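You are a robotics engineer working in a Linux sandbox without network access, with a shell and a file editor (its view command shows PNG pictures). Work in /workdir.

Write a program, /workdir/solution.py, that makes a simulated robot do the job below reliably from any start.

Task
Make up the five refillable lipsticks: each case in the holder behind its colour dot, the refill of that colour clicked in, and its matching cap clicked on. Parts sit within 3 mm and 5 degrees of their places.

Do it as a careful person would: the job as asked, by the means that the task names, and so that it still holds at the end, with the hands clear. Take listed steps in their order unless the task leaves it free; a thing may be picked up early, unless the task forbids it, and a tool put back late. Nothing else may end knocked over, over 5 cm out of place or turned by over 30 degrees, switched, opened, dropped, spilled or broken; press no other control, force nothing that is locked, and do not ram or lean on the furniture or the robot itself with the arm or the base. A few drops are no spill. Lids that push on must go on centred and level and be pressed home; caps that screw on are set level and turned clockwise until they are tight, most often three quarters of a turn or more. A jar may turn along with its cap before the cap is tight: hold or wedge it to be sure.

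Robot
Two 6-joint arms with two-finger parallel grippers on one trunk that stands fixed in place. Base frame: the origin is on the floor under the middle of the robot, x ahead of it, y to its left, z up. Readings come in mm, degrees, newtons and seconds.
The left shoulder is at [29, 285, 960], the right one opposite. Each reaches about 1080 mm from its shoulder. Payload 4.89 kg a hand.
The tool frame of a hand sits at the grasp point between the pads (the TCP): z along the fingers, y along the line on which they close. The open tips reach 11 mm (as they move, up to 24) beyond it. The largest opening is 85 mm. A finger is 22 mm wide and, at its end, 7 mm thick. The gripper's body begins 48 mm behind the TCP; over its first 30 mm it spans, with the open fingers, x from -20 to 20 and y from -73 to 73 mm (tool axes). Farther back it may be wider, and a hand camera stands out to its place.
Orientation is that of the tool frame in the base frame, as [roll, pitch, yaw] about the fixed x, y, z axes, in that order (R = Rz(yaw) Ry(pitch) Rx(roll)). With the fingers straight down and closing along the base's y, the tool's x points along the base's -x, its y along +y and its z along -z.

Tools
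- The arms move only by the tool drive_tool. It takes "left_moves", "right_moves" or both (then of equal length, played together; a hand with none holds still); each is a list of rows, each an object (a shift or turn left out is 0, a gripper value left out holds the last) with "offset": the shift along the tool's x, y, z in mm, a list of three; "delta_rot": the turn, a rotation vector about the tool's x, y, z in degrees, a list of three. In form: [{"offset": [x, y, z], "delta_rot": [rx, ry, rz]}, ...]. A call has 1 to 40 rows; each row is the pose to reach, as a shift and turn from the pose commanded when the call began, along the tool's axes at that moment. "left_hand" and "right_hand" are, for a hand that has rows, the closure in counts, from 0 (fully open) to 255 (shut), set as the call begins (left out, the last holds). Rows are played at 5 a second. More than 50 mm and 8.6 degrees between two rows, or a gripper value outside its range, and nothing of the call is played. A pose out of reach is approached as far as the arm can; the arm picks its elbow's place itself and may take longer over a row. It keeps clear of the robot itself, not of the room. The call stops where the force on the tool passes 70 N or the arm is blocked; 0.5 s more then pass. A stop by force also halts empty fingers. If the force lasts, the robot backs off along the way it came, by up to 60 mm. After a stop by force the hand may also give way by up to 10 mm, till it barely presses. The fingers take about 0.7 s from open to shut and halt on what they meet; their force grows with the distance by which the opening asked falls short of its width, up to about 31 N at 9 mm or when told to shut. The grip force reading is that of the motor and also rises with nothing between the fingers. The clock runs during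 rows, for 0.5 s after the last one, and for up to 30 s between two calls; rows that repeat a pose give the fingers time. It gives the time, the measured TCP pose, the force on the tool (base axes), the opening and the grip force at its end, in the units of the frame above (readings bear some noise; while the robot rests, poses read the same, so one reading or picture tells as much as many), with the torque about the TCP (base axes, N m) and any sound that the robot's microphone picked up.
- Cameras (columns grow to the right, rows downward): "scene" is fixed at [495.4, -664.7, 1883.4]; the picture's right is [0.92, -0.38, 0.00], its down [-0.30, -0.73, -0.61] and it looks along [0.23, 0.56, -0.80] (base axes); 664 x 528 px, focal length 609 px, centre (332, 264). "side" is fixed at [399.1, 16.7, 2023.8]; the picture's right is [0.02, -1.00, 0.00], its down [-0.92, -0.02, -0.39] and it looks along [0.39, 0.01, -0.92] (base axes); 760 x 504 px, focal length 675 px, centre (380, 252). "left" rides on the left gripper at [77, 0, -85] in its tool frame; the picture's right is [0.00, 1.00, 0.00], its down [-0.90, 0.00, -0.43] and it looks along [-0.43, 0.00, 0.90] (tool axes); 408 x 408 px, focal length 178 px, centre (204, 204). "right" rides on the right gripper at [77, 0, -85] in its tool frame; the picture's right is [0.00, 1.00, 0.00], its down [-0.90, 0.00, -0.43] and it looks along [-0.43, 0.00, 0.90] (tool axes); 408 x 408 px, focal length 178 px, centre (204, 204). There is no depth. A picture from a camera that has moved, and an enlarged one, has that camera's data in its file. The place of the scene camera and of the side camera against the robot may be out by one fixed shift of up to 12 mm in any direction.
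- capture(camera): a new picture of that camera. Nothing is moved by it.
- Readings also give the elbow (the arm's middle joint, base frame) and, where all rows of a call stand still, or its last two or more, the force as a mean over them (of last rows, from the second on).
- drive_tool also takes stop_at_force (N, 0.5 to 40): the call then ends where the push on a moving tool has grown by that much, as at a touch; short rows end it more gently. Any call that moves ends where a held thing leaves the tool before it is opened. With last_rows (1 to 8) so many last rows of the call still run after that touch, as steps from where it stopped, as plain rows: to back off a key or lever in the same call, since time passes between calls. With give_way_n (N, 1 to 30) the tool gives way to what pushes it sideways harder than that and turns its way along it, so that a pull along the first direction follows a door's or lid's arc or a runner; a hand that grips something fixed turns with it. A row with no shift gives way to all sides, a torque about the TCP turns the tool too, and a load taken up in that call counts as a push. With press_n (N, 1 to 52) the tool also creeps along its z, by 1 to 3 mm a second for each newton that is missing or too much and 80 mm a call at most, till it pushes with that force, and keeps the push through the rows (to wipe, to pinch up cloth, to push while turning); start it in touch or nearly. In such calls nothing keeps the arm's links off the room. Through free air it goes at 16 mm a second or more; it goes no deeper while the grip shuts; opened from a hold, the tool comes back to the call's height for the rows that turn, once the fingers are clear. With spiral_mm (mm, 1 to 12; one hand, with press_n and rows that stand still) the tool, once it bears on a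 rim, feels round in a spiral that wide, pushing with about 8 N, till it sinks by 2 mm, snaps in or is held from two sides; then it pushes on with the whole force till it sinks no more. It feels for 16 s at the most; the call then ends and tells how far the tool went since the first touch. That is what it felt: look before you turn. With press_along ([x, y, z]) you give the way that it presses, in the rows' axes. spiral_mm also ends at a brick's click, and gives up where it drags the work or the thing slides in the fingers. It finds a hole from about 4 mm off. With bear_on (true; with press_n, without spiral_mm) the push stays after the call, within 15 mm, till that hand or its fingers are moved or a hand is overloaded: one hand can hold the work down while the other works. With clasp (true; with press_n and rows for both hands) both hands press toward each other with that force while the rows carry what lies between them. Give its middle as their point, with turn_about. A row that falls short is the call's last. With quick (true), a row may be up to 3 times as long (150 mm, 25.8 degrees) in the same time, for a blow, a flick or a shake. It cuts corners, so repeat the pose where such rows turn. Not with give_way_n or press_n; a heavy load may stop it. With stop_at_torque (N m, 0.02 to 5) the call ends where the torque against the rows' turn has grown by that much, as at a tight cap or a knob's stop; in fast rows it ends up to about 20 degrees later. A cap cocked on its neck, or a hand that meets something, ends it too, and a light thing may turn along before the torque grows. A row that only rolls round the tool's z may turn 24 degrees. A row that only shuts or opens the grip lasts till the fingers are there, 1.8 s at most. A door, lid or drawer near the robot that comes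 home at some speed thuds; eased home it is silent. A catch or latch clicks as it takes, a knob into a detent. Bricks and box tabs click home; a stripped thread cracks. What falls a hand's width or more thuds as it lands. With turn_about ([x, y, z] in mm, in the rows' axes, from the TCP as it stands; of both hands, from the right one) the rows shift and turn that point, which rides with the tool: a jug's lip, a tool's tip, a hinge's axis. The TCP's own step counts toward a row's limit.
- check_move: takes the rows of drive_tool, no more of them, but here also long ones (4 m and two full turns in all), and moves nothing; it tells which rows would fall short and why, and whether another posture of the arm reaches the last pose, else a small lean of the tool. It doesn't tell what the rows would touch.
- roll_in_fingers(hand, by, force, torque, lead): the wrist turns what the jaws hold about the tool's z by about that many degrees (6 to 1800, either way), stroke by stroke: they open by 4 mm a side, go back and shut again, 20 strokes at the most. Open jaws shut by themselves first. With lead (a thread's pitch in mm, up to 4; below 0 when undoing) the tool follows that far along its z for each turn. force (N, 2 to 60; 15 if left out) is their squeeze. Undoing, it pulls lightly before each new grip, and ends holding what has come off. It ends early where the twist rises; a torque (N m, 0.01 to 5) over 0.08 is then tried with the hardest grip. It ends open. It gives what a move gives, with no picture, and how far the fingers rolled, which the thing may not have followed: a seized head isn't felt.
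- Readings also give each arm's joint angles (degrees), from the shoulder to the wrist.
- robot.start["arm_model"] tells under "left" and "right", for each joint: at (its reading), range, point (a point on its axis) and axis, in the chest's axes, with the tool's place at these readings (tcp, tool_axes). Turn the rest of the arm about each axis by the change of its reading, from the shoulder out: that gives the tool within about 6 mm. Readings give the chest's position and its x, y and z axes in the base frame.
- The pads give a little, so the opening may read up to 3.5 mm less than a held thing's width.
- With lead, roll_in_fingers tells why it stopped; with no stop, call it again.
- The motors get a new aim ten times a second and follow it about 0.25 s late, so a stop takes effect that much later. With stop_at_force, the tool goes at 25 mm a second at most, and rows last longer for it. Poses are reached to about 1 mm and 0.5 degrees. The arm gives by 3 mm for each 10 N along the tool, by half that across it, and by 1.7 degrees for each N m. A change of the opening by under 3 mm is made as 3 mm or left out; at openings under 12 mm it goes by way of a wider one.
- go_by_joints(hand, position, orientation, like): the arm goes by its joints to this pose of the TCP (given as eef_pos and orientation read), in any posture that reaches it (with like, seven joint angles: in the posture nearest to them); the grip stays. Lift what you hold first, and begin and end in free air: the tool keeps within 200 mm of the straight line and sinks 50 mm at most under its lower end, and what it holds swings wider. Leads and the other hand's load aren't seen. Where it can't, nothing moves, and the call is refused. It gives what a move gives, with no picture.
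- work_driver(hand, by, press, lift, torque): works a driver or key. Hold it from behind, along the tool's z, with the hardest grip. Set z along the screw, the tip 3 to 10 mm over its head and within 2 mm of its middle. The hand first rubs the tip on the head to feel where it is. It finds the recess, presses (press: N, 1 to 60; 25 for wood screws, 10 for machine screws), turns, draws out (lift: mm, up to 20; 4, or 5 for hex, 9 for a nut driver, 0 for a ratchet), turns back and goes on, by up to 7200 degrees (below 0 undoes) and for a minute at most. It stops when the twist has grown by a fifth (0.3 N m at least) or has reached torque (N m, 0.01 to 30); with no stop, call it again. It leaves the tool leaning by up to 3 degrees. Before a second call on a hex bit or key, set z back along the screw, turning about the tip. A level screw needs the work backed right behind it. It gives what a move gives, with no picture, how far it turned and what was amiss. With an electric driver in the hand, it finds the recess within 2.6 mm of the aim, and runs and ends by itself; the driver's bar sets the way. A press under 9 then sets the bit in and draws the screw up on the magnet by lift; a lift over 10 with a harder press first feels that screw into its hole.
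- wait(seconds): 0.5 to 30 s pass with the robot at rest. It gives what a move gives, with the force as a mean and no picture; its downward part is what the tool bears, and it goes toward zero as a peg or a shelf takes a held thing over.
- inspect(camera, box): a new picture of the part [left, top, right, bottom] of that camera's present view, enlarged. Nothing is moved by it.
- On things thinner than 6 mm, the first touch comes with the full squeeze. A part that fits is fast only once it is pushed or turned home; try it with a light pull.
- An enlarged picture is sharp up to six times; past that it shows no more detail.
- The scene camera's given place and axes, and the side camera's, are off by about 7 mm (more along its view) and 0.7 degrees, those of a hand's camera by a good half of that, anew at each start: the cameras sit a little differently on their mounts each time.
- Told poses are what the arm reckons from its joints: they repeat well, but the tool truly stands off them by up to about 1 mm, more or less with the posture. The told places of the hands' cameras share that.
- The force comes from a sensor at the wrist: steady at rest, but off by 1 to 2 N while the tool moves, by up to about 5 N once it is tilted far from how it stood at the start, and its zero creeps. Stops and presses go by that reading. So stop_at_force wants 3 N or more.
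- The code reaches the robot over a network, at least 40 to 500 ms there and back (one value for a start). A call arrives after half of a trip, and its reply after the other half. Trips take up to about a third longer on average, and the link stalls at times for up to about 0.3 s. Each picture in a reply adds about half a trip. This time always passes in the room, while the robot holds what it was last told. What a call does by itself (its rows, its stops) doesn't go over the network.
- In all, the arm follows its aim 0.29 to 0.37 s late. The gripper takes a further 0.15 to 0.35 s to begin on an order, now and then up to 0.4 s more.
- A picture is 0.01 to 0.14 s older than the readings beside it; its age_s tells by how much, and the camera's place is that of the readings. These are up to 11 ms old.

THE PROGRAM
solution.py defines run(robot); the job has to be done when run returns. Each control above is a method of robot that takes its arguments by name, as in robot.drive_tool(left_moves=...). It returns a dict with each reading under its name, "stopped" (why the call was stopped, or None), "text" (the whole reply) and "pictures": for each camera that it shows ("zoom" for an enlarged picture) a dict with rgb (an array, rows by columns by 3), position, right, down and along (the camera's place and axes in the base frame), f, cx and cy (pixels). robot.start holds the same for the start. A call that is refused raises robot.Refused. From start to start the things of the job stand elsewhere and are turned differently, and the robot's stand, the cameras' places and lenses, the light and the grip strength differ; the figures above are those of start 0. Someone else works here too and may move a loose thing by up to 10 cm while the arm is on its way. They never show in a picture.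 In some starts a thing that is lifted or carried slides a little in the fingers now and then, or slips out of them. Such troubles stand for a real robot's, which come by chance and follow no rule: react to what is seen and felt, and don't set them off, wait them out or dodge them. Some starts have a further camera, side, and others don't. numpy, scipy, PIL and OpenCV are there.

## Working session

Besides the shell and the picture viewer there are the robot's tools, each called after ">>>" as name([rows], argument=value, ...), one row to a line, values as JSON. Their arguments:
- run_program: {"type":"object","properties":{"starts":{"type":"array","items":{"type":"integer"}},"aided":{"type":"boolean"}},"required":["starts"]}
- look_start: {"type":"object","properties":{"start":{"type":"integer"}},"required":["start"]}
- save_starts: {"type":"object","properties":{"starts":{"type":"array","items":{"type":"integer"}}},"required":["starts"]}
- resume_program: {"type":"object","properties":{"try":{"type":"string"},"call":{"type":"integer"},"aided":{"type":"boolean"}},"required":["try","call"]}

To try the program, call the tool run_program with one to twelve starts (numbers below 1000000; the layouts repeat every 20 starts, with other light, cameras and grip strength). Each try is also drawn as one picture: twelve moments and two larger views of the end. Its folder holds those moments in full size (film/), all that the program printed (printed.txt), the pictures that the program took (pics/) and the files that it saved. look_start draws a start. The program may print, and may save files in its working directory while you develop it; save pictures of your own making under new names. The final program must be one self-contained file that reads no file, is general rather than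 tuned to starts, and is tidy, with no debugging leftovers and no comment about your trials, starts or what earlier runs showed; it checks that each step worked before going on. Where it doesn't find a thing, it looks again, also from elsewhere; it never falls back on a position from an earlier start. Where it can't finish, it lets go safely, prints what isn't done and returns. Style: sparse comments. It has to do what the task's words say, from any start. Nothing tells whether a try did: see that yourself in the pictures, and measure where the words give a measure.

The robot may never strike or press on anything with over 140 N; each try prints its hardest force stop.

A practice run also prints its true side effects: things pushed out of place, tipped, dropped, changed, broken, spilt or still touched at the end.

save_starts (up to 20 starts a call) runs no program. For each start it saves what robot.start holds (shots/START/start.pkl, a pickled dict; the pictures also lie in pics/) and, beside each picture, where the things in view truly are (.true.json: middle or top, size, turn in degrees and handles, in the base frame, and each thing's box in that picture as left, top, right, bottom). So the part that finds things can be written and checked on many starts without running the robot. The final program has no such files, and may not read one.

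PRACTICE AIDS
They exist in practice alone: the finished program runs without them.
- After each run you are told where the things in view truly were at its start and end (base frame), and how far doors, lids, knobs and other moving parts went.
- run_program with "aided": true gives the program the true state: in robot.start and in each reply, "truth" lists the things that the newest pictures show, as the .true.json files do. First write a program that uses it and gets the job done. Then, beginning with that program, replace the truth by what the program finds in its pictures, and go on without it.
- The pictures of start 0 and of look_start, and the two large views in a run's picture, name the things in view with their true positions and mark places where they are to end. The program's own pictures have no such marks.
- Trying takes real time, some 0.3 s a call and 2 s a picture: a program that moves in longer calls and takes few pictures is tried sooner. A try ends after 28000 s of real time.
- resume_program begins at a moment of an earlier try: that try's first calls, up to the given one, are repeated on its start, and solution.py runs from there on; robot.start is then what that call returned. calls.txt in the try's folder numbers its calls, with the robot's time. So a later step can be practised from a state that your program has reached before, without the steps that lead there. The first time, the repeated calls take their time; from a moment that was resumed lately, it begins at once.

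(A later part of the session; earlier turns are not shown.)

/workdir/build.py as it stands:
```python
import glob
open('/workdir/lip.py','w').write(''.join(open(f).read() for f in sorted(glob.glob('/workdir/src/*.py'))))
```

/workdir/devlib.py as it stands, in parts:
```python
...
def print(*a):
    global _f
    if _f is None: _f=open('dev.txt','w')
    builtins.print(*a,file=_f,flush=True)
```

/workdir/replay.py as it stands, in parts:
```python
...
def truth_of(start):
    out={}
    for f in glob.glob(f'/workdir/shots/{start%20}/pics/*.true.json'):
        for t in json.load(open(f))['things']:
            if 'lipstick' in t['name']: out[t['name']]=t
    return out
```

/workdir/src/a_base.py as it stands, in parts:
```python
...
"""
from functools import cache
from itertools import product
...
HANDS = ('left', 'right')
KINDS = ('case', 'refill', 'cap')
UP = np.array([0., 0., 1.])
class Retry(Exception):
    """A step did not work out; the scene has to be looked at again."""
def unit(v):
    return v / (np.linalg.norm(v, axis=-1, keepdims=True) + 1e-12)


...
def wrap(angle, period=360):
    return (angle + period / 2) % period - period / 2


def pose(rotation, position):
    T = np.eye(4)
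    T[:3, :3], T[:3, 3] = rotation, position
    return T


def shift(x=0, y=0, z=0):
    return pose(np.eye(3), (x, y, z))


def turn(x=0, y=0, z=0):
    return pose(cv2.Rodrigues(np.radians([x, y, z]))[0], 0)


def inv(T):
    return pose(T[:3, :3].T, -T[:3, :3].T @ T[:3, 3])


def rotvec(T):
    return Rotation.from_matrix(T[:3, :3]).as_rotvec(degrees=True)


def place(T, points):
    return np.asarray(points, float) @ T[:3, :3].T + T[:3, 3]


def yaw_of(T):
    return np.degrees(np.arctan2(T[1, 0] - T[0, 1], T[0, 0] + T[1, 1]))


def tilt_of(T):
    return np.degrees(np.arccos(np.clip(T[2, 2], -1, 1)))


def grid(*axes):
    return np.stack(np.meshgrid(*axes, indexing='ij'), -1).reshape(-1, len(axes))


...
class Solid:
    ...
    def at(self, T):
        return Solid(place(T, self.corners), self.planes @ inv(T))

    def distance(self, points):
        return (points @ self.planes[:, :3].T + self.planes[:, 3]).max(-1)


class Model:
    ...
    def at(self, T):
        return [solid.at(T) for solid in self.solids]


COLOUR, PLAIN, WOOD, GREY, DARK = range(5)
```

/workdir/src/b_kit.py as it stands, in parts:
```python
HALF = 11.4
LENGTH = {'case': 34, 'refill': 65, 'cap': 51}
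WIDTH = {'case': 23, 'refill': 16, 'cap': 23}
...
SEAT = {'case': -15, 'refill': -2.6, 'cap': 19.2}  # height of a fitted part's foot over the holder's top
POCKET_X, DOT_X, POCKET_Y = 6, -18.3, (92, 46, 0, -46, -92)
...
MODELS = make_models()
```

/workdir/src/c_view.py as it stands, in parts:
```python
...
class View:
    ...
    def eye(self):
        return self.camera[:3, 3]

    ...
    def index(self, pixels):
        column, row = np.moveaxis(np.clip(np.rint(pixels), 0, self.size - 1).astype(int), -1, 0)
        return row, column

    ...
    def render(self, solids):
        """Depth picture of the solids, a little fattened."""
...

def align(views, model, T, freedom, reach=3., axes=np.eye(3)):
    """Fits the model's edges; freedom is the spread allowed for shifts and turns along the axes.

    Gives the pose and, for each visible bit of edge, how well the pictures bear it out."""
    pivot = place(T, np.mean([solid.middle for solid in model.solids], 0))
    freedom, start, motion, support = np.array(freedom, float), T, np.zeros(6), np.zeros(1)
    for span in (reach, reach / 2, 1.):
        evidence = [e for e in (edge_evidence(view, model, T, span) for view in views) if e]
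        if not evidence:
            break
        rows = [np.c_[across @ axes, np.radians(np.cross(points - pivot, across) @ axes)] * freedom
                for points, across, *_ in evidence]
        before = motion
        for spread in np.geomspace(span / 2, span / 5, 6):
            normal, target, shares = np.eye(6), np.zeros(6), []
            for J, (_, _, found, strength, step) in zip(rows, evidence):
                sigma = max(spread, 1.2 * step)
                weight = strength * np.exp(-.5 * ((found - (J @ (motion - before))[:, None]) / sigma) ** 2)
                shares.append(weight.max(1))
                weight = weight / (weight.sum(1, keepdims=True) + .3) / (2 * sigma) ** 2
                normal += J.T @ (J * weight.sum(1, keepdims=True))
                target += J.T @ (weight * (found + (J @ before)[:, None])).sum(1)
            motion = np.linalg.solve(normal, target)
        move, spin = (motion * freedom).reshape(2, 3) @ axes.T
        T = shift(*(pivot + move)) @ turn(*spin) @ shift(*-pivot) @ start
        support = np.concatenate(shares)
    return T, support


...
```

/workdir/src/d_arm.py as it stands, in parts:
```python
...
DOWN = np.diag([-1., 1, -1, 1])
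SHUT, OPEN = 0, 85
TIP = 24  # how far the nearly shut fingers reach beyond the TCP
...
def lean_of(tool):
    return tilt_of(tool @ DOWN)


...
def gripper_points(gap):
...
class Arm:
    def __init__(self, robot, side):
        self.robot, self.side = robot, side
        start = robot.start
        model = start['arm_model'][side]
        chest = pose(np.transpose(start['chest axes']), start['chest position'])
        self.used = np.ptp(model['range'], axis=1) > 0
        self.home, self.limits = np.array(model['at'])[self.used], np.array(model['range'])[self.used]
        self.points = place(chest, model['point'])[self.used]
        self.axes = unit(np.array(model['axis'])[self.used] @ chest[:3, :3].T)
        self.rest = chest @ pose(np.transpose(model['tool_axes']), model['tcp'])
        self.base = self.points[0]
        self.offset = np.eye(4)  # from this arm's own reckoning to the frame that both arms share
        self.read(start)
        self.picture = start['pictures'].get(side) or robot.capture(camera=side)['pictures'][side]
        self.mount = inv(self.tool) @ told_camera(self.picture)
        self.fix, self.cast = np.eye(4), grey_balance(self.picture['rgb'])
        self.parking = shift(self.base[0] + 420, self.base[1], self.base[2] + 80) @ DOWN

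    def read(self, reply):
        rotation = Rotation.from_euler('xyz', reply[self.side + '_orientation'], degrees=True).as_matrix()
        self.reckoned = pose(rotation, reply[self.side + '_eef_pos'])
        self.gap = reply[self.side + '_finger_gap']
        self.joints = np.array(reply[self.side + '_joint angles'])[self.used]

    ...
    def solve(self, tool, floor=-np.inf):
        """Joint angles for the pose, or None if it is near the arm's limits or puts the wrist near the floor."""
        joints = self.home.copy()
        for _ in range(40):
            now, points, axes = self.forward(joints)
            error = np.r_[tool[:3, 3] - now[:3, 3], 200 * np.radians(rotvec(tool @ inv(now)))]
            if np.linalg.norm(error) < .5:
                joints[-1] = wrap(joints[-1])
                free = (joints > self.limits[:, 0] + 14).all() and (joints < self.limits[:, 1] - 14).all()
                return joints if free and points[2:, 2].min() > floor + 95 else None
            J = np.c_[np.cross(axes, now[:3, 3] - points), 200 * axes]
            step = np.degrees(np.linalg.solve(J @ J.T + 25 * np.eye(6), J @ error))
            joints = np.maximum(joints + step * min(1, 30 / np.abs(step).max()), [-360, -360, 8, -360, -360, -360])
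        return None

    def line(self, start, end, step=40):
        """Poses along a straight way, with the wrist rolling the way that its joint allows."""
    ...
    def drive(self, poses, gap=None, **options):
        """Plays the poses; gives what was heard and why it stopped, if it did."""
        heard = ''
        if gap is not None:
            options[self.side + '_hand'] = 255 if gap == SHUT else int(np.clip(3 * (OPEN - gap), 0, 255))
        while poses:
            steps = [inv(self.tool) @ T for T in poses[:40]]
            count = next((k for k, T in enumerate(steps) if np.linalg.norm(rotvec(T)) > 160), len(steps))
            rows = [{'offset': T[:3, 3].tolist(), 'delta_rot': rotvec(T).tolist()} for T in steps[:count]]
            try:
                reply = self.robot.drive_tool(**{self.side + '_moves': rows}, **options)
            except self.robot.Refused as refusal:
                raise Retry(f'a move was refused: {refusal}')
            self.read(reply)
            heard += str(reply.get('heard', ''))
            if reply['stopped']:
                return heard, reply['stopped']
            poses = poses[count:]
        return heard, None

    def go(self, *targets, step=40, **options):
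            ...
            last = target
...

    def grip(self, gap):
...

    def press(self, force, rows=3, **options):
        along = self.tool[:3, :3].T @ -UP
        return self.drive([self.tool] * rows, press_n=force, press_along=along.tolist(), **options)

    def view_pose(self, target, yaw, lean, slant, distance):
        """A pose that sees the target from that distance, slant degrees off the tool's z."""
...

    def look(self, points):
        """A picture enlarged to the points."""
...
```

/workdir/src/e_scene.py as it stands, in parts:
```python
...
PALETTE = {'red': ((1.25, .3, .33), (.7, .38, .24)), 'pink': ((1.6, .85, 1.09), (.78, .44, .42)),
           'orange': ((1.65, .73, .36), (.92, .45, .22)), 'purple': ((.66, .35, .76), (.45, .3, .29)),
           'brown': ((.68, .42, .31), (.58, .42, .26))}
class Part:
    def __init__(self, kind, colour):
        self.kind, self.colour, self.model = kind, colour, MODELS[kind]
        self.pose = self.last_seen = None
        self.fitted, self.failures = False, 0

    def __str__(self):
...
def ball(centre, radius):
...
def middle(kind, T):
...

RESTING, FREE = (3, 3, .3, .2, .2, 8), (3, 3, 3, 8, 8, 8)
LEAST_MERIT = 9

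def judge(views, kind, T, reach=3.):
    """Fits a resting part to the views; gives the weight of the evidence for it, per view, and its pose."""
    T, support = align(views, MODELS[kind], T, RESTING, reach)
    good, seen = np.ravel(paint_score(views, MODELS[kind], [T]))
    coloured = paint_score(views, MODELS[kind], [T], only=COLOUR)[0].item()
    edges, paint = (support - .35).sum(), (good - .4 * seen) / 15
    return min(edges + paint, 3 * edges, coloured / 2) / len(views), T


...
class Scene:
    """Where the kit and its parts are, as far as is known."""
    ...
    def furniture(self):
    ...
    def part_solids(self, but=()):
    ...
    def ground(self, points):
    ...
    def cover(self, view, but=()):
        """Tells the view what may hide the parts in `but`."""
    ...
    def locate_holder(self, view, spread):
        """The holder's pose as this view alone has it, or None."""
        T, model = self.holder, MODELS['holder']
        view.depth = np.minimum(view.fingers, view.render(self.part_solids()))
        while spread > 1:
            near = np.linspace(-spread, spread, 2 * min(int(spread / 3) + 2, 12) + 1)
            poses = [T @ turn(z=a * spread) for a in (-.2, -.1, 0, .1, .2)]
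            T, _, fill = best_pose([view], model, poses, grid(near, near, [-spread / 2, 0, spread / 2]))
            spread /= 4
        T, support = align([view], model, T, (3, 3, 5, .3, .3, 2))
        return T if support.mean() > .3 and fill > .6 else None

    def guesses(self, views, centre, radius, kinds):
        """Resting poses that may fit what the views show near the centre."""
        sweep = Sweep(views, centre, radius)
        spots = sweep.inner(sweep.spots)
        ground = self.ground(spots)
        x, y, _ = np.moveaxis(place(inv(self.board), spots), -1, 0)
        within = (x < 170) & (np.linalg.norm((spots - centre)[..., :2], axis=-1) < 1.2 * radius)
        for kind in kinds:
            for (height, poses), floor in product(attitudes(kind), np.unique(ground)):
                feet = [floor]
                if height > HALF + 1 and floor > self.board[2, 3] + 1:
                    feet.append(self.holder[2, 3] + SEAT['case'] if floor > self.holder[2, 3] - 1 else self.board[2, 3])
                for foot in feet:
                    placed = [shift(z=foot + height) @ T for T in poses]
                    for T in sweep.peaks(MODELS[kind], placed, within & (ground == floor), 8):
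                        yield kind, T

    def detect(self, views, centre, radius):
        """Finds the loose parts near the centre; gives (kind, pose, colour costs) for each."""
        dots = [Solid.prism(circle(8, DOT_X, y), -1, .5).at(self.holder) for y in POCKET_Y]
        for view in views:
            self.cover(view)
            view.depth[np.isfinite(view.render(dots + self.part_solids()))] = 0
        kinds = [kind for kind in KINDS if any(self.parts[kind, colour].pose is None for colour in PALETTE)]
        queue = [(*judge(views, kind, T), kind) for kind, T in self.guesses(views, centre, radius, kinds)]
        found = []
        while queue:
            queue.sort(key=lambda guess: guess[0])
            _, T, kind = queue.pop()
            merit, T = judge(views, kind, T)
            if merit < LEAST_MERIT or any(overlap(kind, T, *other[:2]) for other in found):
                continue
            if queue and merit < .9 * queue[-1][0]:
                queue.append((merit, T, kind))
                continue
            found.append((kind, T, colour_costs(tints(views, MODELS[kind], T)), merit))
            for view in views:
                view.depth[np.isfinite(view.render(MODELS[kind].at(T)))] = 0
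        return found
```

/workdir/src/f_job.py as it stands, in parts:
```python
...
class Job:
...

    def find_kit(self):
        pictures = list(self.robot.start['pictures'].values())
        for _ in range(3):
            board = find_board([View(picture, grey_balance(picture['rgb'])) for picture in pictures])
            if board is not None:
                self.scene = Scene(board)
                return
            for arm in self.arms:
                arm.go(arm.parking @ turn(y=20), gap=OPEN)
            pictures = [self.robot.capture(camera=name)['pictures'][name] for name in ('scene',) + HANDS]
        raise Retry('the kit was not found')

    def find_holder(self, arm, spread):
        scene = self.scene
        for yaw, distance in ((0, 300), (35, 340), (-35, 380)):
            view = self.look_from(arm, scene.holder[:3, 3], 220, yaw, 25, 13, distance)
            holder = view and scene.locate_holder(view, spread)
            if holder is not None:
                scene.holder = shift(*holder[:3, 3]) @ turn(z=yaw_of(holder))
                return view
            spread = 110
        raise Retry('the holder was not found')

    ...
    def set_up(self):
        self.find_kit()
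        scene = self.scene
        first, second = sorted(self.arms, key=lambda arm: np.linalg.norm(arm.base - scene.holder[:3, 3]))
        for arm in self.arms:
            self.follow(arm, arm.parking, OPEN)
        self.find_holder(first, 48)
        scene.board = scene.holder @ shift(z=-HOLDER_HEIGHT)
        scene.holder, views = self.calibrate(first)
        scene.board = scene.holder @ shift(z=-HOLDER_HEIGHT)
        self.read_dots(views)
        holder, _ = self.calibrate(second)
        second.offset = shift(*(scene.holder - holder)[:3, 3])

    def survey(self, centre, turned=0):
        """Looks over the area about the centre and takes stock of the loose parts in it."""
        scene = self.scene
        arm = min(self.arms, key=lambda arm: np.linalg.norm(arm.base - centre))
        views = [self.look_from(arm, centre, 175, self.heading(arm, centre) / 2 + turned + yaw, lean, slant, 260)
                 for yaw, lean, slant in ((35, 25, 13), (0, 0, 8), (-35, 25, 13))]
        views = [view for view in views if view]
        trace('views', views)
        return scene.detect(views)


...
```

```bash
cd /workdir && python3 - <<'E'
import re
s=open('src/a_base.py').read()
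s=s[:s.index('COLOUR, PLAIN')].rstrip()+'\n'
open('src/a_base.py','w').write(s)
s=open('src/b_kit.py').read()
s="\n\n# The kit\n\nCOLOUR, PLAIN, WOOD, GREY, DARK = range(5)\n"+s.lstrip('\n')
open('src/b_kit.py','w').write(s)

s=open('src/d_arm.py').read()
s=s.replace("""        self.read(start)
""","""        self.load = self.hold = None  # the part in the fingers and its pose in the tool frame
        self.read(start)
""")
s=s.replace("{'offset': T[:3, 3].tolist(), 'delta_rot': rotvec(T).tolist()}","{'offset': T[:3, 3].round(3).tolist(), 'delta_rot': rotvec(T).round(3).tolist()}")
s=s.replace('''        """Plays the poses; gives what was heard and why it stopped, if it did."""
        heard = ''
''','''        """Plays the poses; gives the reason if it was stopped."""
''')
s=s.replace('''            heard += str(reply.get('heard', ''))
            if reply['stopped']:
                return heard, reply['stopped']
            poses = poses[count:]
        return heard, None
''','''            self.heard += str(reply.get('heard', ''))
            if self.load and self.gap < 6:
                part, self.load = self.load, None
                part.lose(self.tool @ self.hold)
                raise Retry(f'the {part} left the fingers')
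            if reply['stopped']:
                return reply['stopped']
            poses = poses[count:]
        return None
''')
s=s.replace("        self.load = self.hold = None","        self.heard = ''\n        self.load = self.hold = None")
s=s.replace('''    def press(self''','''    def rise(self, height):
        if stopped := self.go(shift(z=height) @ self.tool):
            raise Retry(stopped)

    def lower(self, goal, force=5):
        """Goes gently to the goal or to a touch; gives how far above the goal it ended."""
        self.go(goal, step=2, stop_at_force=force)
        return (self.tool - goal)[2, 3]

    def press(self''')
s=s.replace("        return self.drive([self.tool] * rows, press_n","        self.drive([self.tool] * rows, press_n")
s=s.replace("""        for _ in range(40):
            now,""","""        if np.linalg.norm(place(tool, -200 * UP) - self.base) > 1050:
            return None
        for _ in range(25):
            now,""")
open('src/d_arm.py','w').write(s)

s=open('src/e_scene.py').read()
s=s.replace("""        self.fitted, self.failures = False, 0
""","""        self.fitted, self.tries, self.searches = False, 0, 0

    def lose(self, T):
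        self.pose, self.fitted, self.last_seen = None, False, middle(self.kind, T)
""")
s=s.replace('''def judge(views, kind, T, reach=3.):
    """Fits a resting part to the views; gives the weight of the evidence for it, per view, and its pose."""
    T, support = align(views, MODELS[kind], T, RESTING, reach)''','''def judge(views, kind, T, freedom=RESTING, axes=np.eye(3)):
    """Fits a part to the views; gives the weight of the evidence for it, per view, and its pose."""
    T, support = align(views, MODELS[kind], T, freedom, axes)''')
s=s.replace("RESTING, FREE = (3, 3, .3, .2, .2, 8), (3, 3, 3, 8, 8, 8)","RESTING, SEATED, HELD = (3, 3, .3, .2, .2, 8), (1, 1, 3, 2, 2, 2), (2, .7, 2, .5, 4, .5)")
s=s.replace("""        T, support = align([view], model, T, (3, 3, 5, .3, .3, 2))
        return T if support.mean() > .3 and fill > .6 else None
""","""        T, support = align([view], model, T, (3, 3, 5, .3, .3, 2))
        trace('holder', (T - self.holder)[:3, 3], yaw_of(T) - yaw_of(self.holder), support.mean(), len(support), fill)
        return T if support.mean() > .3 and fill > .6 else None

    def move_holder(self, T):
        T = shift(T[0, 3], T[1, 3], self.holder[2, 3]) @ turn(z=yaw_of(T))
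        for part in self.parts.values():
            if part.fitted:
                part.pose = T @ inv(self.holder) @ part.pose
        self.holder = T

    def clearance(self, points, obstacles):
        low, high = points.min(0) - 25, points.max(0) + 25
        near = [solid for solid in obstacles if (solid.high > low).all() and (solid.low < high).all()]
        return min((solid.distance(points).min() for solid in near), default=25)

    def hand_clearance(self, tool, gap, obstacles):
        \"\"\"Least distance from the hand to the obstacles and to the shelf of other things behind the board.\"\"\"
        local = gripper_points(round(gap))
        x, y, z = place(inv(self.board) @ tool, local[local[:, 2] < -45]).T
        clutter = np.minimum(np.maximum(105 - x, z - 55), np.maximum(np.minimum(165 - x, 520 - np.abs(y)), z - 150))
        return min(self.clearance(place(tool, local), obstacles), clutter.min() + 10)

    def refind(self, view, part, freedom=RESTING):
        \"\"\"The pose of a part that is about where it was thought to be, or None.\"\"\"
        self.cover(view, [part])
        merit, T = max((judge([view], part.kind, shift(x, y) @ part.pose, freedom)
                        for x, y in ((0, 0), (3, 0), (-3, 0), (0, 3), (0, -3))), key=lambda fit: fit[0])
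        trace('refind', str(part), merit, (T - part.pose)[:3, 3], rotvec(T @ inv(part.pose)))
        return T if merit > LEAST_MERIT else None

    def track(self, view, part, hold):
        \"\"\"The pose in the tool frame of a held part, which may have slid or swung between the pads.\"\"\"
        view.depth, fits = view.fingers, []
        pad = shift(z=TIP - 8)
        for sag, swing in product((0, -4, 4, 8, 12, 16), (0, -10, 10, -20, 20)):
            guess = shift(z=-sag) @ view.tool @ pad @ turn(y=swing) @ inv(pad) @ hold
            merit, T = judge([view], part.kind, guess, HELD, view.tool[:3, :3])
            fits.append((merit - abs(sag) / 4 - abs(swing) / 10, T))
        merit, T = max(fits, key=lambda fit: fit[0])
        merit, T = judge([view], part.kind, T, HELD, view.tool[:3, :3])
        trace('track', str(part), merit, (inv(view.tool) @ T - hold)[:3, 3], rotvec(inv(view.tool) @ T @ inv(hold)))
        return inv(view.tool) @ T if merit > LEAST_MERIT else None
""")
s=s.replace("""                if height > HALF + 1 and floor > self.board[2, 3] + 1:
                    feet.append(self.holder[2, 3] + SEAT['case'] if floor > self.holder[2, 3] - 1 else self.board[2, 3])
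""","""                if height > HALF + 1 and floor > self.board[2, 3] + 1:
                    feet.append(floor + SEAT[kind] if floor > self.holder[2, 3] - 1 else self.board[2, 3])
""")
s=s.replace("if any(self.parts[kind, colour].pose is None for colour in PALETTE)]","if not all(self.parts[kind, colour].fitted for colour in PALETTE)]")
s=s.replace("gives (kind, pose, colour costs) for each.","gives (kind, pose, colour costs, merit) for each.")
s+='''
    def take_stock(self, views, centre, radius):
        for part in self.parts.values():
            if not part.fitted and part.pose is not None and np.linalg.norm((part.pose[:3, 3] - centre)[:2]) < radius:
                part.lose(part.pose)
        found = self.detect(views, centre, radius)
        for kind in KINDS:
            sightings = [(T, costs - min(merit, 25) / 10) for k, T, costs, merit in found if k == kind]
            loose = [(k, part) for k, colour in enumerate(PALETTE) if not (part := self.parts[kind, colour]).fitted]
            table = np.reshape([[costs[k] + .5 * (part.pose is not None) for k, part in loose] for _, costs in sightings],
                               (len(sightings), len(loose)))
            for row, column in zip(*linear_sum_assignment(table)):
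                (T, costs), (k, part) = sightings[row], loose[column]
                trace('found', str(part), middle(kind, T).round(1), round(tilt_of(T)), costs[k], np.delete(costs, k).min() - costs[k])
                if costs[k] < costs.min() + .7:
                    part.pose = T
'''
open('src/e_scene.py','w').write(s)
s=open('src/c_view.py').read()
s=s.replace("def align(views, model, T, freedom, reach=3., axes=np.eye(3)):","def align(views, model, T, freedom, axes=np.eye(3)):").replace("for span in (reach, reach / 2, 1.):","for span in (3, 1.5, 1):")
open('src/c_view.py','w').write(s)

s=open('src/f_job.py').read()
setup=s[s.index('    def find_kit'):s.index('    def survey')]
open('v/setup.txt','w').write(setup)
E
git init -q 2>/dev/null; rm src/f_job.py
cat > src/f_plan.py <<'E'


# Planning

TIPS_AT = {'case': 20, 'refill': 29, 'cap': 24}  # how far from a part's foot the finger tips hold it
MOST_LEAN = {'case': 21, 'refill': 36, 'cap': 21}  # of the hand, while it fits a part
HOVER = 55


@cache
def grasps(kind):
    """Tool poses in a part's frame, each with a cost for a poor hold."""
    rolls = range(0, 360, 15 if kind == 'refill' else 90)
    pitches = [0] + [sign * pitch for pitch in (10, 20, 28, 35, 45, 55, 90, 135) for sign in (1, -1)]
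    return [(turn(z=roll) @ shift(z=TIPS_AT[kind]) @ turn(y=pitch) @ DOWN @ shift(z=deeper - TIP),
             3 * abs(deeper - min(abs(pitch) / 10, 6)))
            for roll, pitch, deeper in product(rolls, pitches, (-3, 0, 3, 6)) if deeper <= abs(pitch) / 7]


def heading(arm, point):
    way = point - arm.base
    return np.degrees(np.arctan2(way[1], way[0]))


def strain(arm, tool):
    """Grows as the hand leans, turns its camera away from the robot, or works far from its shoulder."""
    away = abs(wrap(yaw_of(tool @ DOWN) - heading(arm, tool[:3, 3]) / 3))
    return lean_of(tool) + away / 8 + np.linalg.norm(tool[:3, 3] - arm.base) / 40


class Planner:
    """Finds the next carry for a part: to its seat, or to a spot where it can be taken a better way."""

    def __init__(self, scene, arms, part):
        self.scene, self.arms, self.part = scene, arms, part
        self.obstacles = scene.furniture() + scene.part_solids([part])
        self.checked = {}

    def crowding(self, arm, tool):
        """A cost for the lack of room at the pose and above it, and the opening to use there."""
        key = arm, tool.round(2).tobytes()
        if key not in self.checked:
            self.checked[key] = np.inf, None
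            if all(arm.solve(shift(z=z) @ tool, self.scene.table) is not None for z in (HOVER + 30, 0)):
                for margin, extra in ((12, 0), (7, 8)):
                    gap = WIDTH[self.part.kind] + margin
                    room = min(self.scene.hand_clearance(shift(z=z) @ tool, gap, self.obstacles) for z in (0, 20, 45))
                    if room > 1.5:
                        self.checked[key] = min(self.checked[key], (extra + 10 * max(0, 4 - room), gap))
                    if room > 4:
                        break
        return self.checked[key]

    def carry(self, start, targets, most_lean=56):
        """The best (arm, grasp, target) that takes the part from the start to one of the (target, cost), or None."""
        options = []
        for grasp, poor in grasps(self.part.kind):
            tool = start @ grasp
            if abs(tool[2, 1]) < .15 and lean_of(tool) < 56:
                for target, extra in targets:
                    end = target @ grasp
                    if abs(end[2, 1]) < .15 and lean_of(end) < most_lean:
                        options += [(poor + extra + strain(arm, tool) + 1.2 * strain(arm, end), arm, grasp, target)
                                    for arm in self.arms]
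        best, least = None, np.inf
        for cost, arm, grasp, target in sorted(options, key=lambda option: option[0]):
            for T in (start, target):
                if cost < least:
                    cost += self.crowding(arm, T @ grasp)[0]
            if cost < least:
                best, least = (arm, grasp, target), cost
        return best

    def direct(self, start):
        seat = self.scene.seat(self.part)
        if self.part.kind == 'refill':
            seats = [(shift(*seat[:3, 3]) @ turn(z=yaw_of(start) + a), 60 * (a != 0)) for a in range(0, 360, 30)]
        else:
            seats = [(seat @ turn(z=a), 0) for a in range(0, 360, 90)]
        return self.carry(start, seats, MOST_LEAN[self.part.kind])

    def spots(self, near):
        """Free places on the board, the handiest first."""
        scene, seat = self.scene, self.scene.seat(self.part)[:3, 3]
        spots = place(scene.board, np.vstack([grid([-62], np.arange(-90, 331, 60), [0]), grid([-10], [190, 250, 310], [0])]))
        free = [spot for spot in spots if scene.clearance(ball(spot + 16 * UP, 10), self.obstacles[2:]) > 20]
        return sorted(free, key=lambda spot: np.linalg.norm(spot - near) + 1.5 * np.linalg.norm(spot - seat))[:6]

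    def standing(self, spot, turned=0):
        yaw = yaw_of(self.scene.holder) + turned
        return [(shift(*spot) @ turn(z=yaw + a), 0) for a in range(0, 360, 30 if self.part.kind == 'refill' else 90)]

    def lying(self, spot, yaw):
        kind = self.part.kind
        T = shift(*spot + UP * WIDTH[kind] / 2) @ turn(z=yaw) @ turn(y=90) @ shift(z=-LENGTH[kind] / 2)
        clear = self.scene.clearance(place(T, self.part.model.edges[:, :3]), self.obstacles[2:]) > 8
        return [(T @ turn(z=a), 0) for a in range(0, 360, 90) if clear]

    def staged(self, start):
        spots = self.spots(start[:3, 3])
        useful = [targets for spot in spots if self.direct((targets := self.standing(spot))[0][0])]
        for targets in useful:
            if step := self.carry(start, targets):
                return step
        for spot, yaw in product(spots, (180, 150, 210, 120, 240, 90, 270)):
            targets = self.lying(spot, yaw)
            if targets and any(self.carry(targets[0][0], onward) for onward in useful[:2]):
                if step := self.carry(start, targets):
                    return step
        return None

    def resting_place(self, arm):
        """Where the arm can put down what it holds, as it holds it."""
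        options = []
        for rank, spot in enumerate(self.spots(arm.tool[:3, 3])):
            targets = [T for turned in (0, 30, 60) for T, _ in self.standing(spot, turned)]
            targets += [T for yaw in range(0, 360, 30) for T, _ in self.lying(spot, yaw)]
            options += [(strain(arm, T @ inv(arm.hold)) + 3 * rank, T) for T in targets]
        for _, T in sorted(options, key=lambda option: option[0])[:60]:
            if self.crowding(arm, T @ inv(arm.hold))[1]:
                return T
        return None
E
cat > src/g_job.py <<'E'


# The job

ENTRY = {'case': 15, 'refill': 22, 'cap': 24}  # how far above its seat a part meets the rim that it has to pass
CLEAR_OF = {'case': 15, 'refill': 22, 'cap': 44}  # and how far above it the part is free of all
MOST_TRIES, MOST_SEARCHES = 8, 9


class Job:
    def __init__(self, robot):
        self.robot = robot
        self.arms = [Arm(robot, side) for side in HANDS]
        self.scene = None

    def travel(self, arm, goal, gap=None):
        for other in self.arms:
            if other is not arm and np.linalg.norm((other.tool - other.parking)[:3, 3]) > 20:
                self.follow(other, other.parking)
        self.follow(arm, goal, gap)

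    def follow(self, arm, goal, gap=None):
        """Goes to the goal over whatever stands between, no higher than it has to."""
        scene, start, width = self.scene, arm.tool, max(arm.gap, gap or 0)
        obstacles = scene.furniture() + scene.part_solids([arm.load])

        def free(tool):
            load = arm.load and place(shift(z=-10) @ tool @ arm.hold, arm.load.model.edges[::3, :3])
            return scene.hand_clearance(tool, width, obstacles) > 10 and (load is None or scene.clearance(load, obstacles) > 8)

        for height in min(start[2, 3], goal[2, 3]) + np.arange(0, 200, 10):
            ends = [shift(z=max(0, height - T[2, 3])) @ T for T in (start, goal)]
            if all(map(free, ends[:1] + arm.line(*ends, step=20))):
                break
        stops = [T for T, end in zip(ends, (start, goal)) if T[2, 3] > end[2, 3]] + [goal]
        if stopped := arm.go(*stops, gap=gap, step=30 if arm.load else 45):
            raise Retry(stopped)

    def look_from(self, arm, target, radius, yaw, lean, slant, distance):
        """Looks at the target from about that side; the pose is drawn toward the shoulder till it is in reach."""
        tool = arm.view_pose(target, yaw, lean, slant, distance)
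        inward = unit((arm.base - tool[:3, 3]) * [1, 1, 0])
        obstacles = self.scene.furniture() + self.scene.part_solids()
        while self.scene.hand_clearance(tool, OPEN, obstacles) < 20:
            tool = shift(z=10) @ tool
        for back in range(0, 151, 25):
            goal = shift(*back * inward) @ tool
            if arm.solve(shift(z=20) @ goal, self.scene.table) is not None:
                self.travel(arm, goal, None if arm.load else OPEN)
                return arm.look(ball(target, radius))
        return None

    def nearest_arm(self, point):
        return min(self.arms, key=lambda arm: np.linalg.norm(arm.base - point))

SETUP
    def survey(self, centre, turned=0):
        """Looks over the area about the centre and takes stock of the loose parts in it."""
        arm = self.nearest_arm(centre)
        views = [self.look_from(arm, centre, 175, heading(arm, centre) / 2 + turned + yaw, lean, slant, 260)
                 for yaw, lean, slant in ((35, 25, 13), (0, 0, 8), (-35, 25, 13))]
        trace('views', views)
        if any(views):
            self.scene.take_stock([view for view in views if view], centre, 170)

    def search(self, part):
        """Looks for a part where it was last seen, then farther and farther away."""
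        scene, side = self.scene, -1 if part.kind == 'refill' else 1
        areas = place(scene.board, [(0, 265 * side, 20), (0, 0, 20), (0, -265 * side, 20),
                                    (-200, 0, 0), (-200, 280, 0), (-200, -280, 0), (0, 450 * side, 0)])
        near = areas[0] if part.last_seen is None else np.r_[part.last_seen[:2], areas[0, 2]]
        areas = [near, near] + sorted(areas, key=lambda area: np.linalg.norm(area - near))
        part.searches += 1
        self.survey(areas[part.searches - 1], turned=0 if part.searches == 1 else 40 * (-1) ** part.searches)
        if part.pose is not None:
            part.searches = 0

    def pick(self, arm, part, grasp, gap):
        self.travel(arm, shift(z=HOVER) @ part.pose @ grasp, gap)
        seen = self.scene.refind(arm.look(ball(middle(part.kind, part.pose), 45)), part)
        if seen is None:
            part.lose(part.pose)
            raise Retry(f'the {part} is no longer where it was')
        if part.kind == 'refill' and tilt_of(seen) < 10:
            seen[:3, :3] = part.pose[:3, :3]
        part.pose, tool = seen, seen @ grasp
        arm.go(shift(z=HOVER - 12) @ tool)
        if arm.lower(tool) > 4:
            part.lose(seen)
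            raise Retry(f'the fingers met something on their way to the {part}')
        arm.grip(SHUT)
        trace('gripped', str(part), arm.gap, (arm.tool - tool)[:3, 3])
        if abs(arm.gap - WIDTH[part.kind]) > 2.5:
            arm.grip(gap)
            part.lose(seen)
            raise Retry(f'the {part} was not gripped')
        slack = (inv(tool) @ arm.tool)[:3, 3]
        arm.load, arm.hold, part.pose = part, shift(-slack[0], 0, -slack[2]) @ inv(grasp), None

    def aim(self, arm, target, height, seated):
        """Hovers with the held part over the target and sights both; gives the tool pose that joins them."""
        scene, part = self.scene, arm.load
        for _ in range(4):
            self.travel(arm, shift(z=height + 22) @ target @ inv(arm.hold))
            view = arm.look(np.vstack([ball(middle(part.kind, arm.tool @ arm.hold), 40), ball(target[:3, 3] + 15 * UP, 60)]))
            hold = scene.track(view, part, arm.hold)
            if hold is None:
                raise Retry(f'the {part} is not seen in the fingers')
            swung, arm.hold = np.linalg.norm(rotvec(hold @ inv(arm.hold))), hold
            seen = target
            if seated:
                view.fingers = np.minimum(view.fingers, view.render(part.model.at(view.tool @ hold)))
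                holder, before = scene.locate_holder(view, 6), scene.holder
                if holder is None or np.linalg.norm((holder - before)[:3, 3]) > 4:
                    self.find_holder(arm, 110)
                    scene.move_holder(scene.sighted_holder)
                    target = scene.holder @ inv(before) @ target
                    continue
                seen = shift(*place(holder @ inv(before), target[:3, 3])) @ turn(z=yaw_of(holder) - yaw_of(before) + yaw_of(target))
            tool = seen @ inv(hold)
            if swung < 4:
                return tool
            if Planner(scene, self.arms, part).crowding(arm, tool)[1] is None:
                break
        raise Retry(f'the {part} could not be lined up')

    def insert(self, arm, seat):
        """Lowers the held part into its seat; gives whether it got there."""
        kind = arm.load.kind
        tool = self.aim(arm, seat, CLEAR_OF[kind], True)
        arm.go(shift(z=CLEAR_OF[kind] + 6) @ tool)
        arm.heard = ''
        short = arm.lower(shift(z=-2) @ tool) - 2
        trace('lowered', kind, short, (arm.tool - tool)[:2, 3])
        if 4 < short < ENTRY[kind] + 4:
            arm.press(8, spiral_mm=3)
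            short = (arm.tool - tool)[2, 3]
            trace('spiral', kind, short, (arm.tool - tool)[:2, 3])
        if short > 4:
            arm.rise(CLEAR_OF[kind] + 22 - short)
        return short <= 4

    def press_home(self, arm):
        if arm.load.kind == 'case':
            arm.press(6)
            return True
        for force in (15, 18, 22):
            if 'snap' not in arm.heard:
                before = arm.tool
                arm.press(force)
                trace('pressed', force, arm.heard, (arm.tool - before)[:3, 3])
        return 'snap' in arm.heard

    def let_go(self, arm):
        part, arm.load = arm.load, None
        part.pose = arm.tool @ arm.hold
        gap = Planner(self.scene, self.arms, part).crowding(arm, shift(z=2) @ arm.tool)[1]
        arm.grip(gap or WIDTH[part.kind] + 7)
        trace('opened', (arm.tool @ arm.hold - part.pose)[:3, 3])
        arm.rise(HOVER)

    def set_down(self, arm, target):
        part = arm.load
        tool = self.aim(arm, target, 0, False)
        arm.go(shift(z=8) @ tool)
        short = arm.lower(shift(z=-4) @ tool, 3.5) - 4
        trace('set down', str(part), short)
        self.let_go(arm)
        part.pose = target
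        if short > 4:
            part.lose(target)

    def confirm(self, view, part):
        """Whether the view shows the part in its seat."""
        seat = self.scene.seat(part)
        part.pose = seat
        seen = self.scene.refind(view, part, SEATED)
        return seen is not None and np.linalg.norm(middle(part.kind, seen) - middle(part.kind, seat)) < 3 and tilt_of(seen) < 5

    def move(self, planner, arm, grasp, target):
        scene, part = self.scene, planner.part
        seat, start = scene.seat(part), part.pose
        trace('MOVE', str(part), arm.side, 'lean', round(lean_of(start @ grasp)), round(lean_of(target @ grasp)), 'yaw', round(yaw_of(start @ grasp @ DOWN)), round(yaw_of(target @ grasp @ DOWN)), 'to', target[:3, 3].round(), round(tilt_of(target)))
        part.tries += 1
        self.pick(arm, part, grasp, planner.crowding(arm, start @ grasp)[1])
        arm.heard = ''
        if np.linalg.norm((start - seat)[:3, 3]) > 4:
            arm.rise(max(scene.ground(start[:3, 3]) - start[2, 3], 0) + 25)
            if np.linalg.norm((target - seat)[:3, 3]) > 1:
                return self.set_down(arm, target)
            relative = inv(scene.holder) @ target
            if not any(self.insert(arm, scene.holder @ relative) for _ in range(3)):
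                raise Retry(f'the {part} did not go in')
        home = self.press_home(arm)
        self.let_go(arm)
        if not self.confirm(arm.look(ball(middle(part.kind, scene.seat(part)), 45)), part):
            part.lose(part.pose)
            raise Retry(f'the {part} is not in its seat')
        part.fitted = home

    def advance(self, parts):
        for part in parts:
            if part.pose is None:
                return self.search(part)
        planners = [Planner(self.scene, self.arms, part) for part in sorted(parts, key=lambda part: tilt_of(part.pose) > 20)]
        for plan, planner in product((Planner.direct, Planner.staged), planners):
            if step := plan(planner, planner.part.pose):
                return self.move(planner, *step)
        for part in parts:
            part.tries += MOST_TRIES // 2
            part.lose(part.pose)
        raise Retry('no way was found to take the remaining parts')

    def free_hands(self):
        """Puts down whatever is held, gently, and lifts the hands out of the work."""
        for arm in self.arms:
            with suppress(Retry):
                if arm.load and (target := Planner(self.scene, self.arms, arm.load).resting_place(arm)) is not None:
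                    self.travel(arm, shift(z=25) @ target @ inv(arm.hold))
            with suppress(Retry):
                if part := arm.load:
                    arm.lower(shift(z=self.scene.table + TIP - arm.tool[2, 3]) @ arm.tool, 3.5)
                    self.let_go(arm)
                    part.lose(part.pose)
            with suppress(Retry):
                if arm.tool[2, 3] < self.scene.board[2, 3] + 130:
                    arm.rise(HOVER)

    def pending(self, kind):
        parts = self.scene.parts
        return [part for part in parts.values() if part.kind == kind and not part.fitted
                and part.tries < MOST_TRIES and part.searches < MOST_SEARCHES
                and all(parts[earlier, part.colour].fitted for earlier in KINDS[:KINDS.index(kind)])]

    def check(self):
        """Looks once more at the topmost part of each lipstick."""
        scene = self.scene
        arm = self.nearest_arm(scene.holder[:3, 3])
        self.find_holder(arm, 24)
        scene.move_holder(scene.sighted_holder)
        doubtful = [stack[-1] for colour in PALETTE
                    if (stack := [scene.parts[kind, colour] for kind in KINDS if scene.parts[kind, colour].fitted])]
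        for yaw in (0, 30, -30):
            if doubtful and (view := self.look_from(arm, scene.holder[:3, 3] + 35 * UP, 130, yaw, 25, 15, 210)):
                doubtful = [part for part in doubtful if not self.confirm(view, part)]
        for part in doubtful:
            part.lose(part.pose)

    def attempt(self, step, *arguments):
        try:
            step(*arguments)
        except Retry as trouble:
            print('Trouble:', trouble)
            if self.scene:
                self.free_hands()
            return False
        return True

    def work(self):
        if not any(self.attempt(self.set_up) for _ in range(3)):
            return ['the kit could not be located']
        for y in (-265, 265):
            self.attempt(self.survey, place(self.scene.board, (0, y, 20)))
        for _ in range(3):
            for kind in KINDS:
                while parts := self.pending(kind):
                    self.attempt(self.advance, parts)
            self.attempt(self.check)
            if not any(map(self.pending, KINDS)):
                break
        for arm in self.arms:
            self.attempt(self.follow, arm, arm.parking, OPEN)
        return [f'the {part} is not fitted' for part in self.scene.parts.values() if not part.fitted]


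def trace(*what):
    pass


def run(robot):
    undone = Job(robot).work()
    print('Not done: ' + '; '.join(undone) if undone else 'All five lipsticks are made up.')
E
python3 - <<'E'
s=open('/workdir/src/g_job.py').read()
setup=open('/workdir/v/setup.txt').read()
setup=setup.replace("""                scene.holder = shift(*holder[:3, 3]) @ turn(z=yaw_of(holder))
                return view
""","""                return shift(*holder[:3, 3]) @ turn(z=yaw_of(holder))
""").replace("        self.find_holder(first, 48)\n","        scene.holder = self.find_holder(first, 48)\n")
s=s.replace("SETUP\n",setup)
s=s.replace("""                    self.find_holder(arm, 110)
                    scene.move_holder(scene.sighted_holder)""","""                    scene.move_holder(self.find_holder(arm, 110))""")
s=s.replace("""        self.find_holder(arm, 24)
        scene.move_holder(scene.sighted_holder)""","""        scene.move_holder(self.find_holder(arm, 24))""")
open('/workdir/src/g_job.py','w').write(s)
s=open('/workdir/src/a_base.py').read()
s=s.replace("from functools import cache","from contextlib import suppress\nfrom functools import cache")
open('/workdir/src/a_base.py','w').write(s)
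E
python3 build.py; cat > tplan.py <<'E'
from sv import *
import pickle
class R:
    class Refused(Exception): pass
for st in map(int,sys.argv[1:]):
    R.start=pickle.load(open(f'shots/{st}/start.pkl','rb'))
    arms=[Arm(R,h) for h in HANDS]
    tr=truth_of(st); rr=tr['red lipstick refill']['centre']
    s=Scene(shift(rr[0]+22,rr[1]+313,768.8)); s.pockets=dict(zip(PALETTE,POCKET_Y))
    for n,t in tr.items():
        if n.split()[-1] in KINDS:
            k=n.split()[-1]; Rm=turn(z=t['yaw']) if t['tilt']<45 else turn(z=t['yaw']+90)@turn(y=90)
            s.parts[k,n.split()[0]].pose=shift(*t['centre'])@Rm@shift(z=-LENGTH[k]/2+.3)
    t0=time.time(); out=''
    for kind in KINDS:
        for it in range(20):
            parts=[p for p in s.parts.values() if p.kind==kind and not p.fitted and p.pose is not None]
            if not parts: break
            pl=[Planner(s,arms,p) for p in sorted(parts,key=lambda p: tilt_of(p.pose)>20)]
            for plan,P in product((Planner.direct,Planner.staged),pl):
                if step:=plan(P,P.part.pose): break
            else: out+=f' NOPLAN {[str(p) for p in parts]}'; break
            a,g,T=step; p=P.part; fit=plan is Planner.direct
            if lean_of(p.pose@g)>1 or lean_of(T@g)>1 or not fit or abs(yaw_of(T@g@DOWN))>10 or P.crowding(a,p.pose@g)[0]>0:
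                out+=f" |{p.colour[:3]}{kind[:3]} {a.side[0]} {lean_of(p.pose@g):.0f}/{yaw_of(p.pose@g@DOWN):.0f}>{lean_of(T@g):.0f}/{yaw_of(T@g@DOWN):.0f} c{P.crowding(a,p.pose@g)[0]:.0f}"+('' if fit else f" {'U' if tilt_of(T)<10 else 'L'}{place(inv(s.board),T[:3,3])[:2].round()}")
            p.pose=T; p.fitted=fit
    print(st,s.board[:2,3],f'{time.time()-t0:.0f}s',out,flush=True)
E
python3 tplan.py 1 0 10 17
```

```text
1 [757.  40.] 3s  |redref r 10/15>10/15 c0 |pinref r 0/30>0/30 c0 |oraref r 0/30>0/30 c0 |purref r 0/30>0/30 c0 |broref r 0/30>0/30 c0
0 [807. -60.] 13s  |pincas l 0/-5>0/-0 c8 |purcas r 10/11>10/0 c0 |brocas r 20/16>20/-0 c0 |pinref r 0/30>0/30 c0 |oraref r 0/30>0/30 c0 |purref r 0/30>0/30 c0 |broref r 0/30>0/30 c0 |oracap l 10/-2>10/-0 c0 |brocap l 20/-14>20/-0 c0 |purcap l 0/132>0/-0 c0 L[ 16. 190.] |purcap r 45/180>45/0 c0 U[-62.  30.]
10 [ 857. -110.] 18s  |redcas l 10/12>10/0 c0 |oracas l 20/2>20/-0 c0 |purcas r 10/9>10/-0 c0 |brocas r 20/16>20/-0 c0 |redref r 10/0>10/0 c0 |pinref r 0/30>0/30 c0 |oraref r 0/30>0/30 c0 |purref r 0/30>0/30 c0 |broref r 0/30>0/30 c0 |redcap l 10/10>10/-0 c0 |purcap l 0/-8>0/-0 c0 U[-62.  30.] |brocap l 10/-14>10/-0 c1 U[-62. -30.] |pincap l 0/102>0/-0 c0 L[ 16. 190.] |pincap l 45/-0>45/90 c0 U[-10. 190.] |pincap r 10/-0>10/-0 c0 |oracap l 45/108>45/60 c1 L[-49. 172.] |oracap l 45/-120>45/0 c0 U[-62.  90.]
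17 [857.  90.] 18s  |brocas l 10/16>10/-0 c0 |redref r 28/30>28/30 c0 |pinref r 20/15>20/15 c0 |oraref r 20/15>20/15 c0 |purref r 10/15>10/15 c0 |broref r 10/15>10/15 c0 |purcap l 10/-8>10/-0 c0 |brocap l 0/-59>0/-120 c0 L[-49. -68.] |brocap l 45/-120>45/0 c0 U[-62. -90.] |brocap r 10/0>10/0 c0
```

```bash
cd /workdir && sed -i "s/'refill': 29, 'cap': 24}/'refill': 31, 'cap': 24}/; s/for z in (HOVER + 30, 0)/for z in (HOVER + 12, 0)/" src/f_plan.py && python3 build.py && cp stub.py solution.py
git add -A src build.py stub.py >/dev/null 2>&1; git commit -qm "whole job draft" 2>/dev/null
```

```text
(no output)
```

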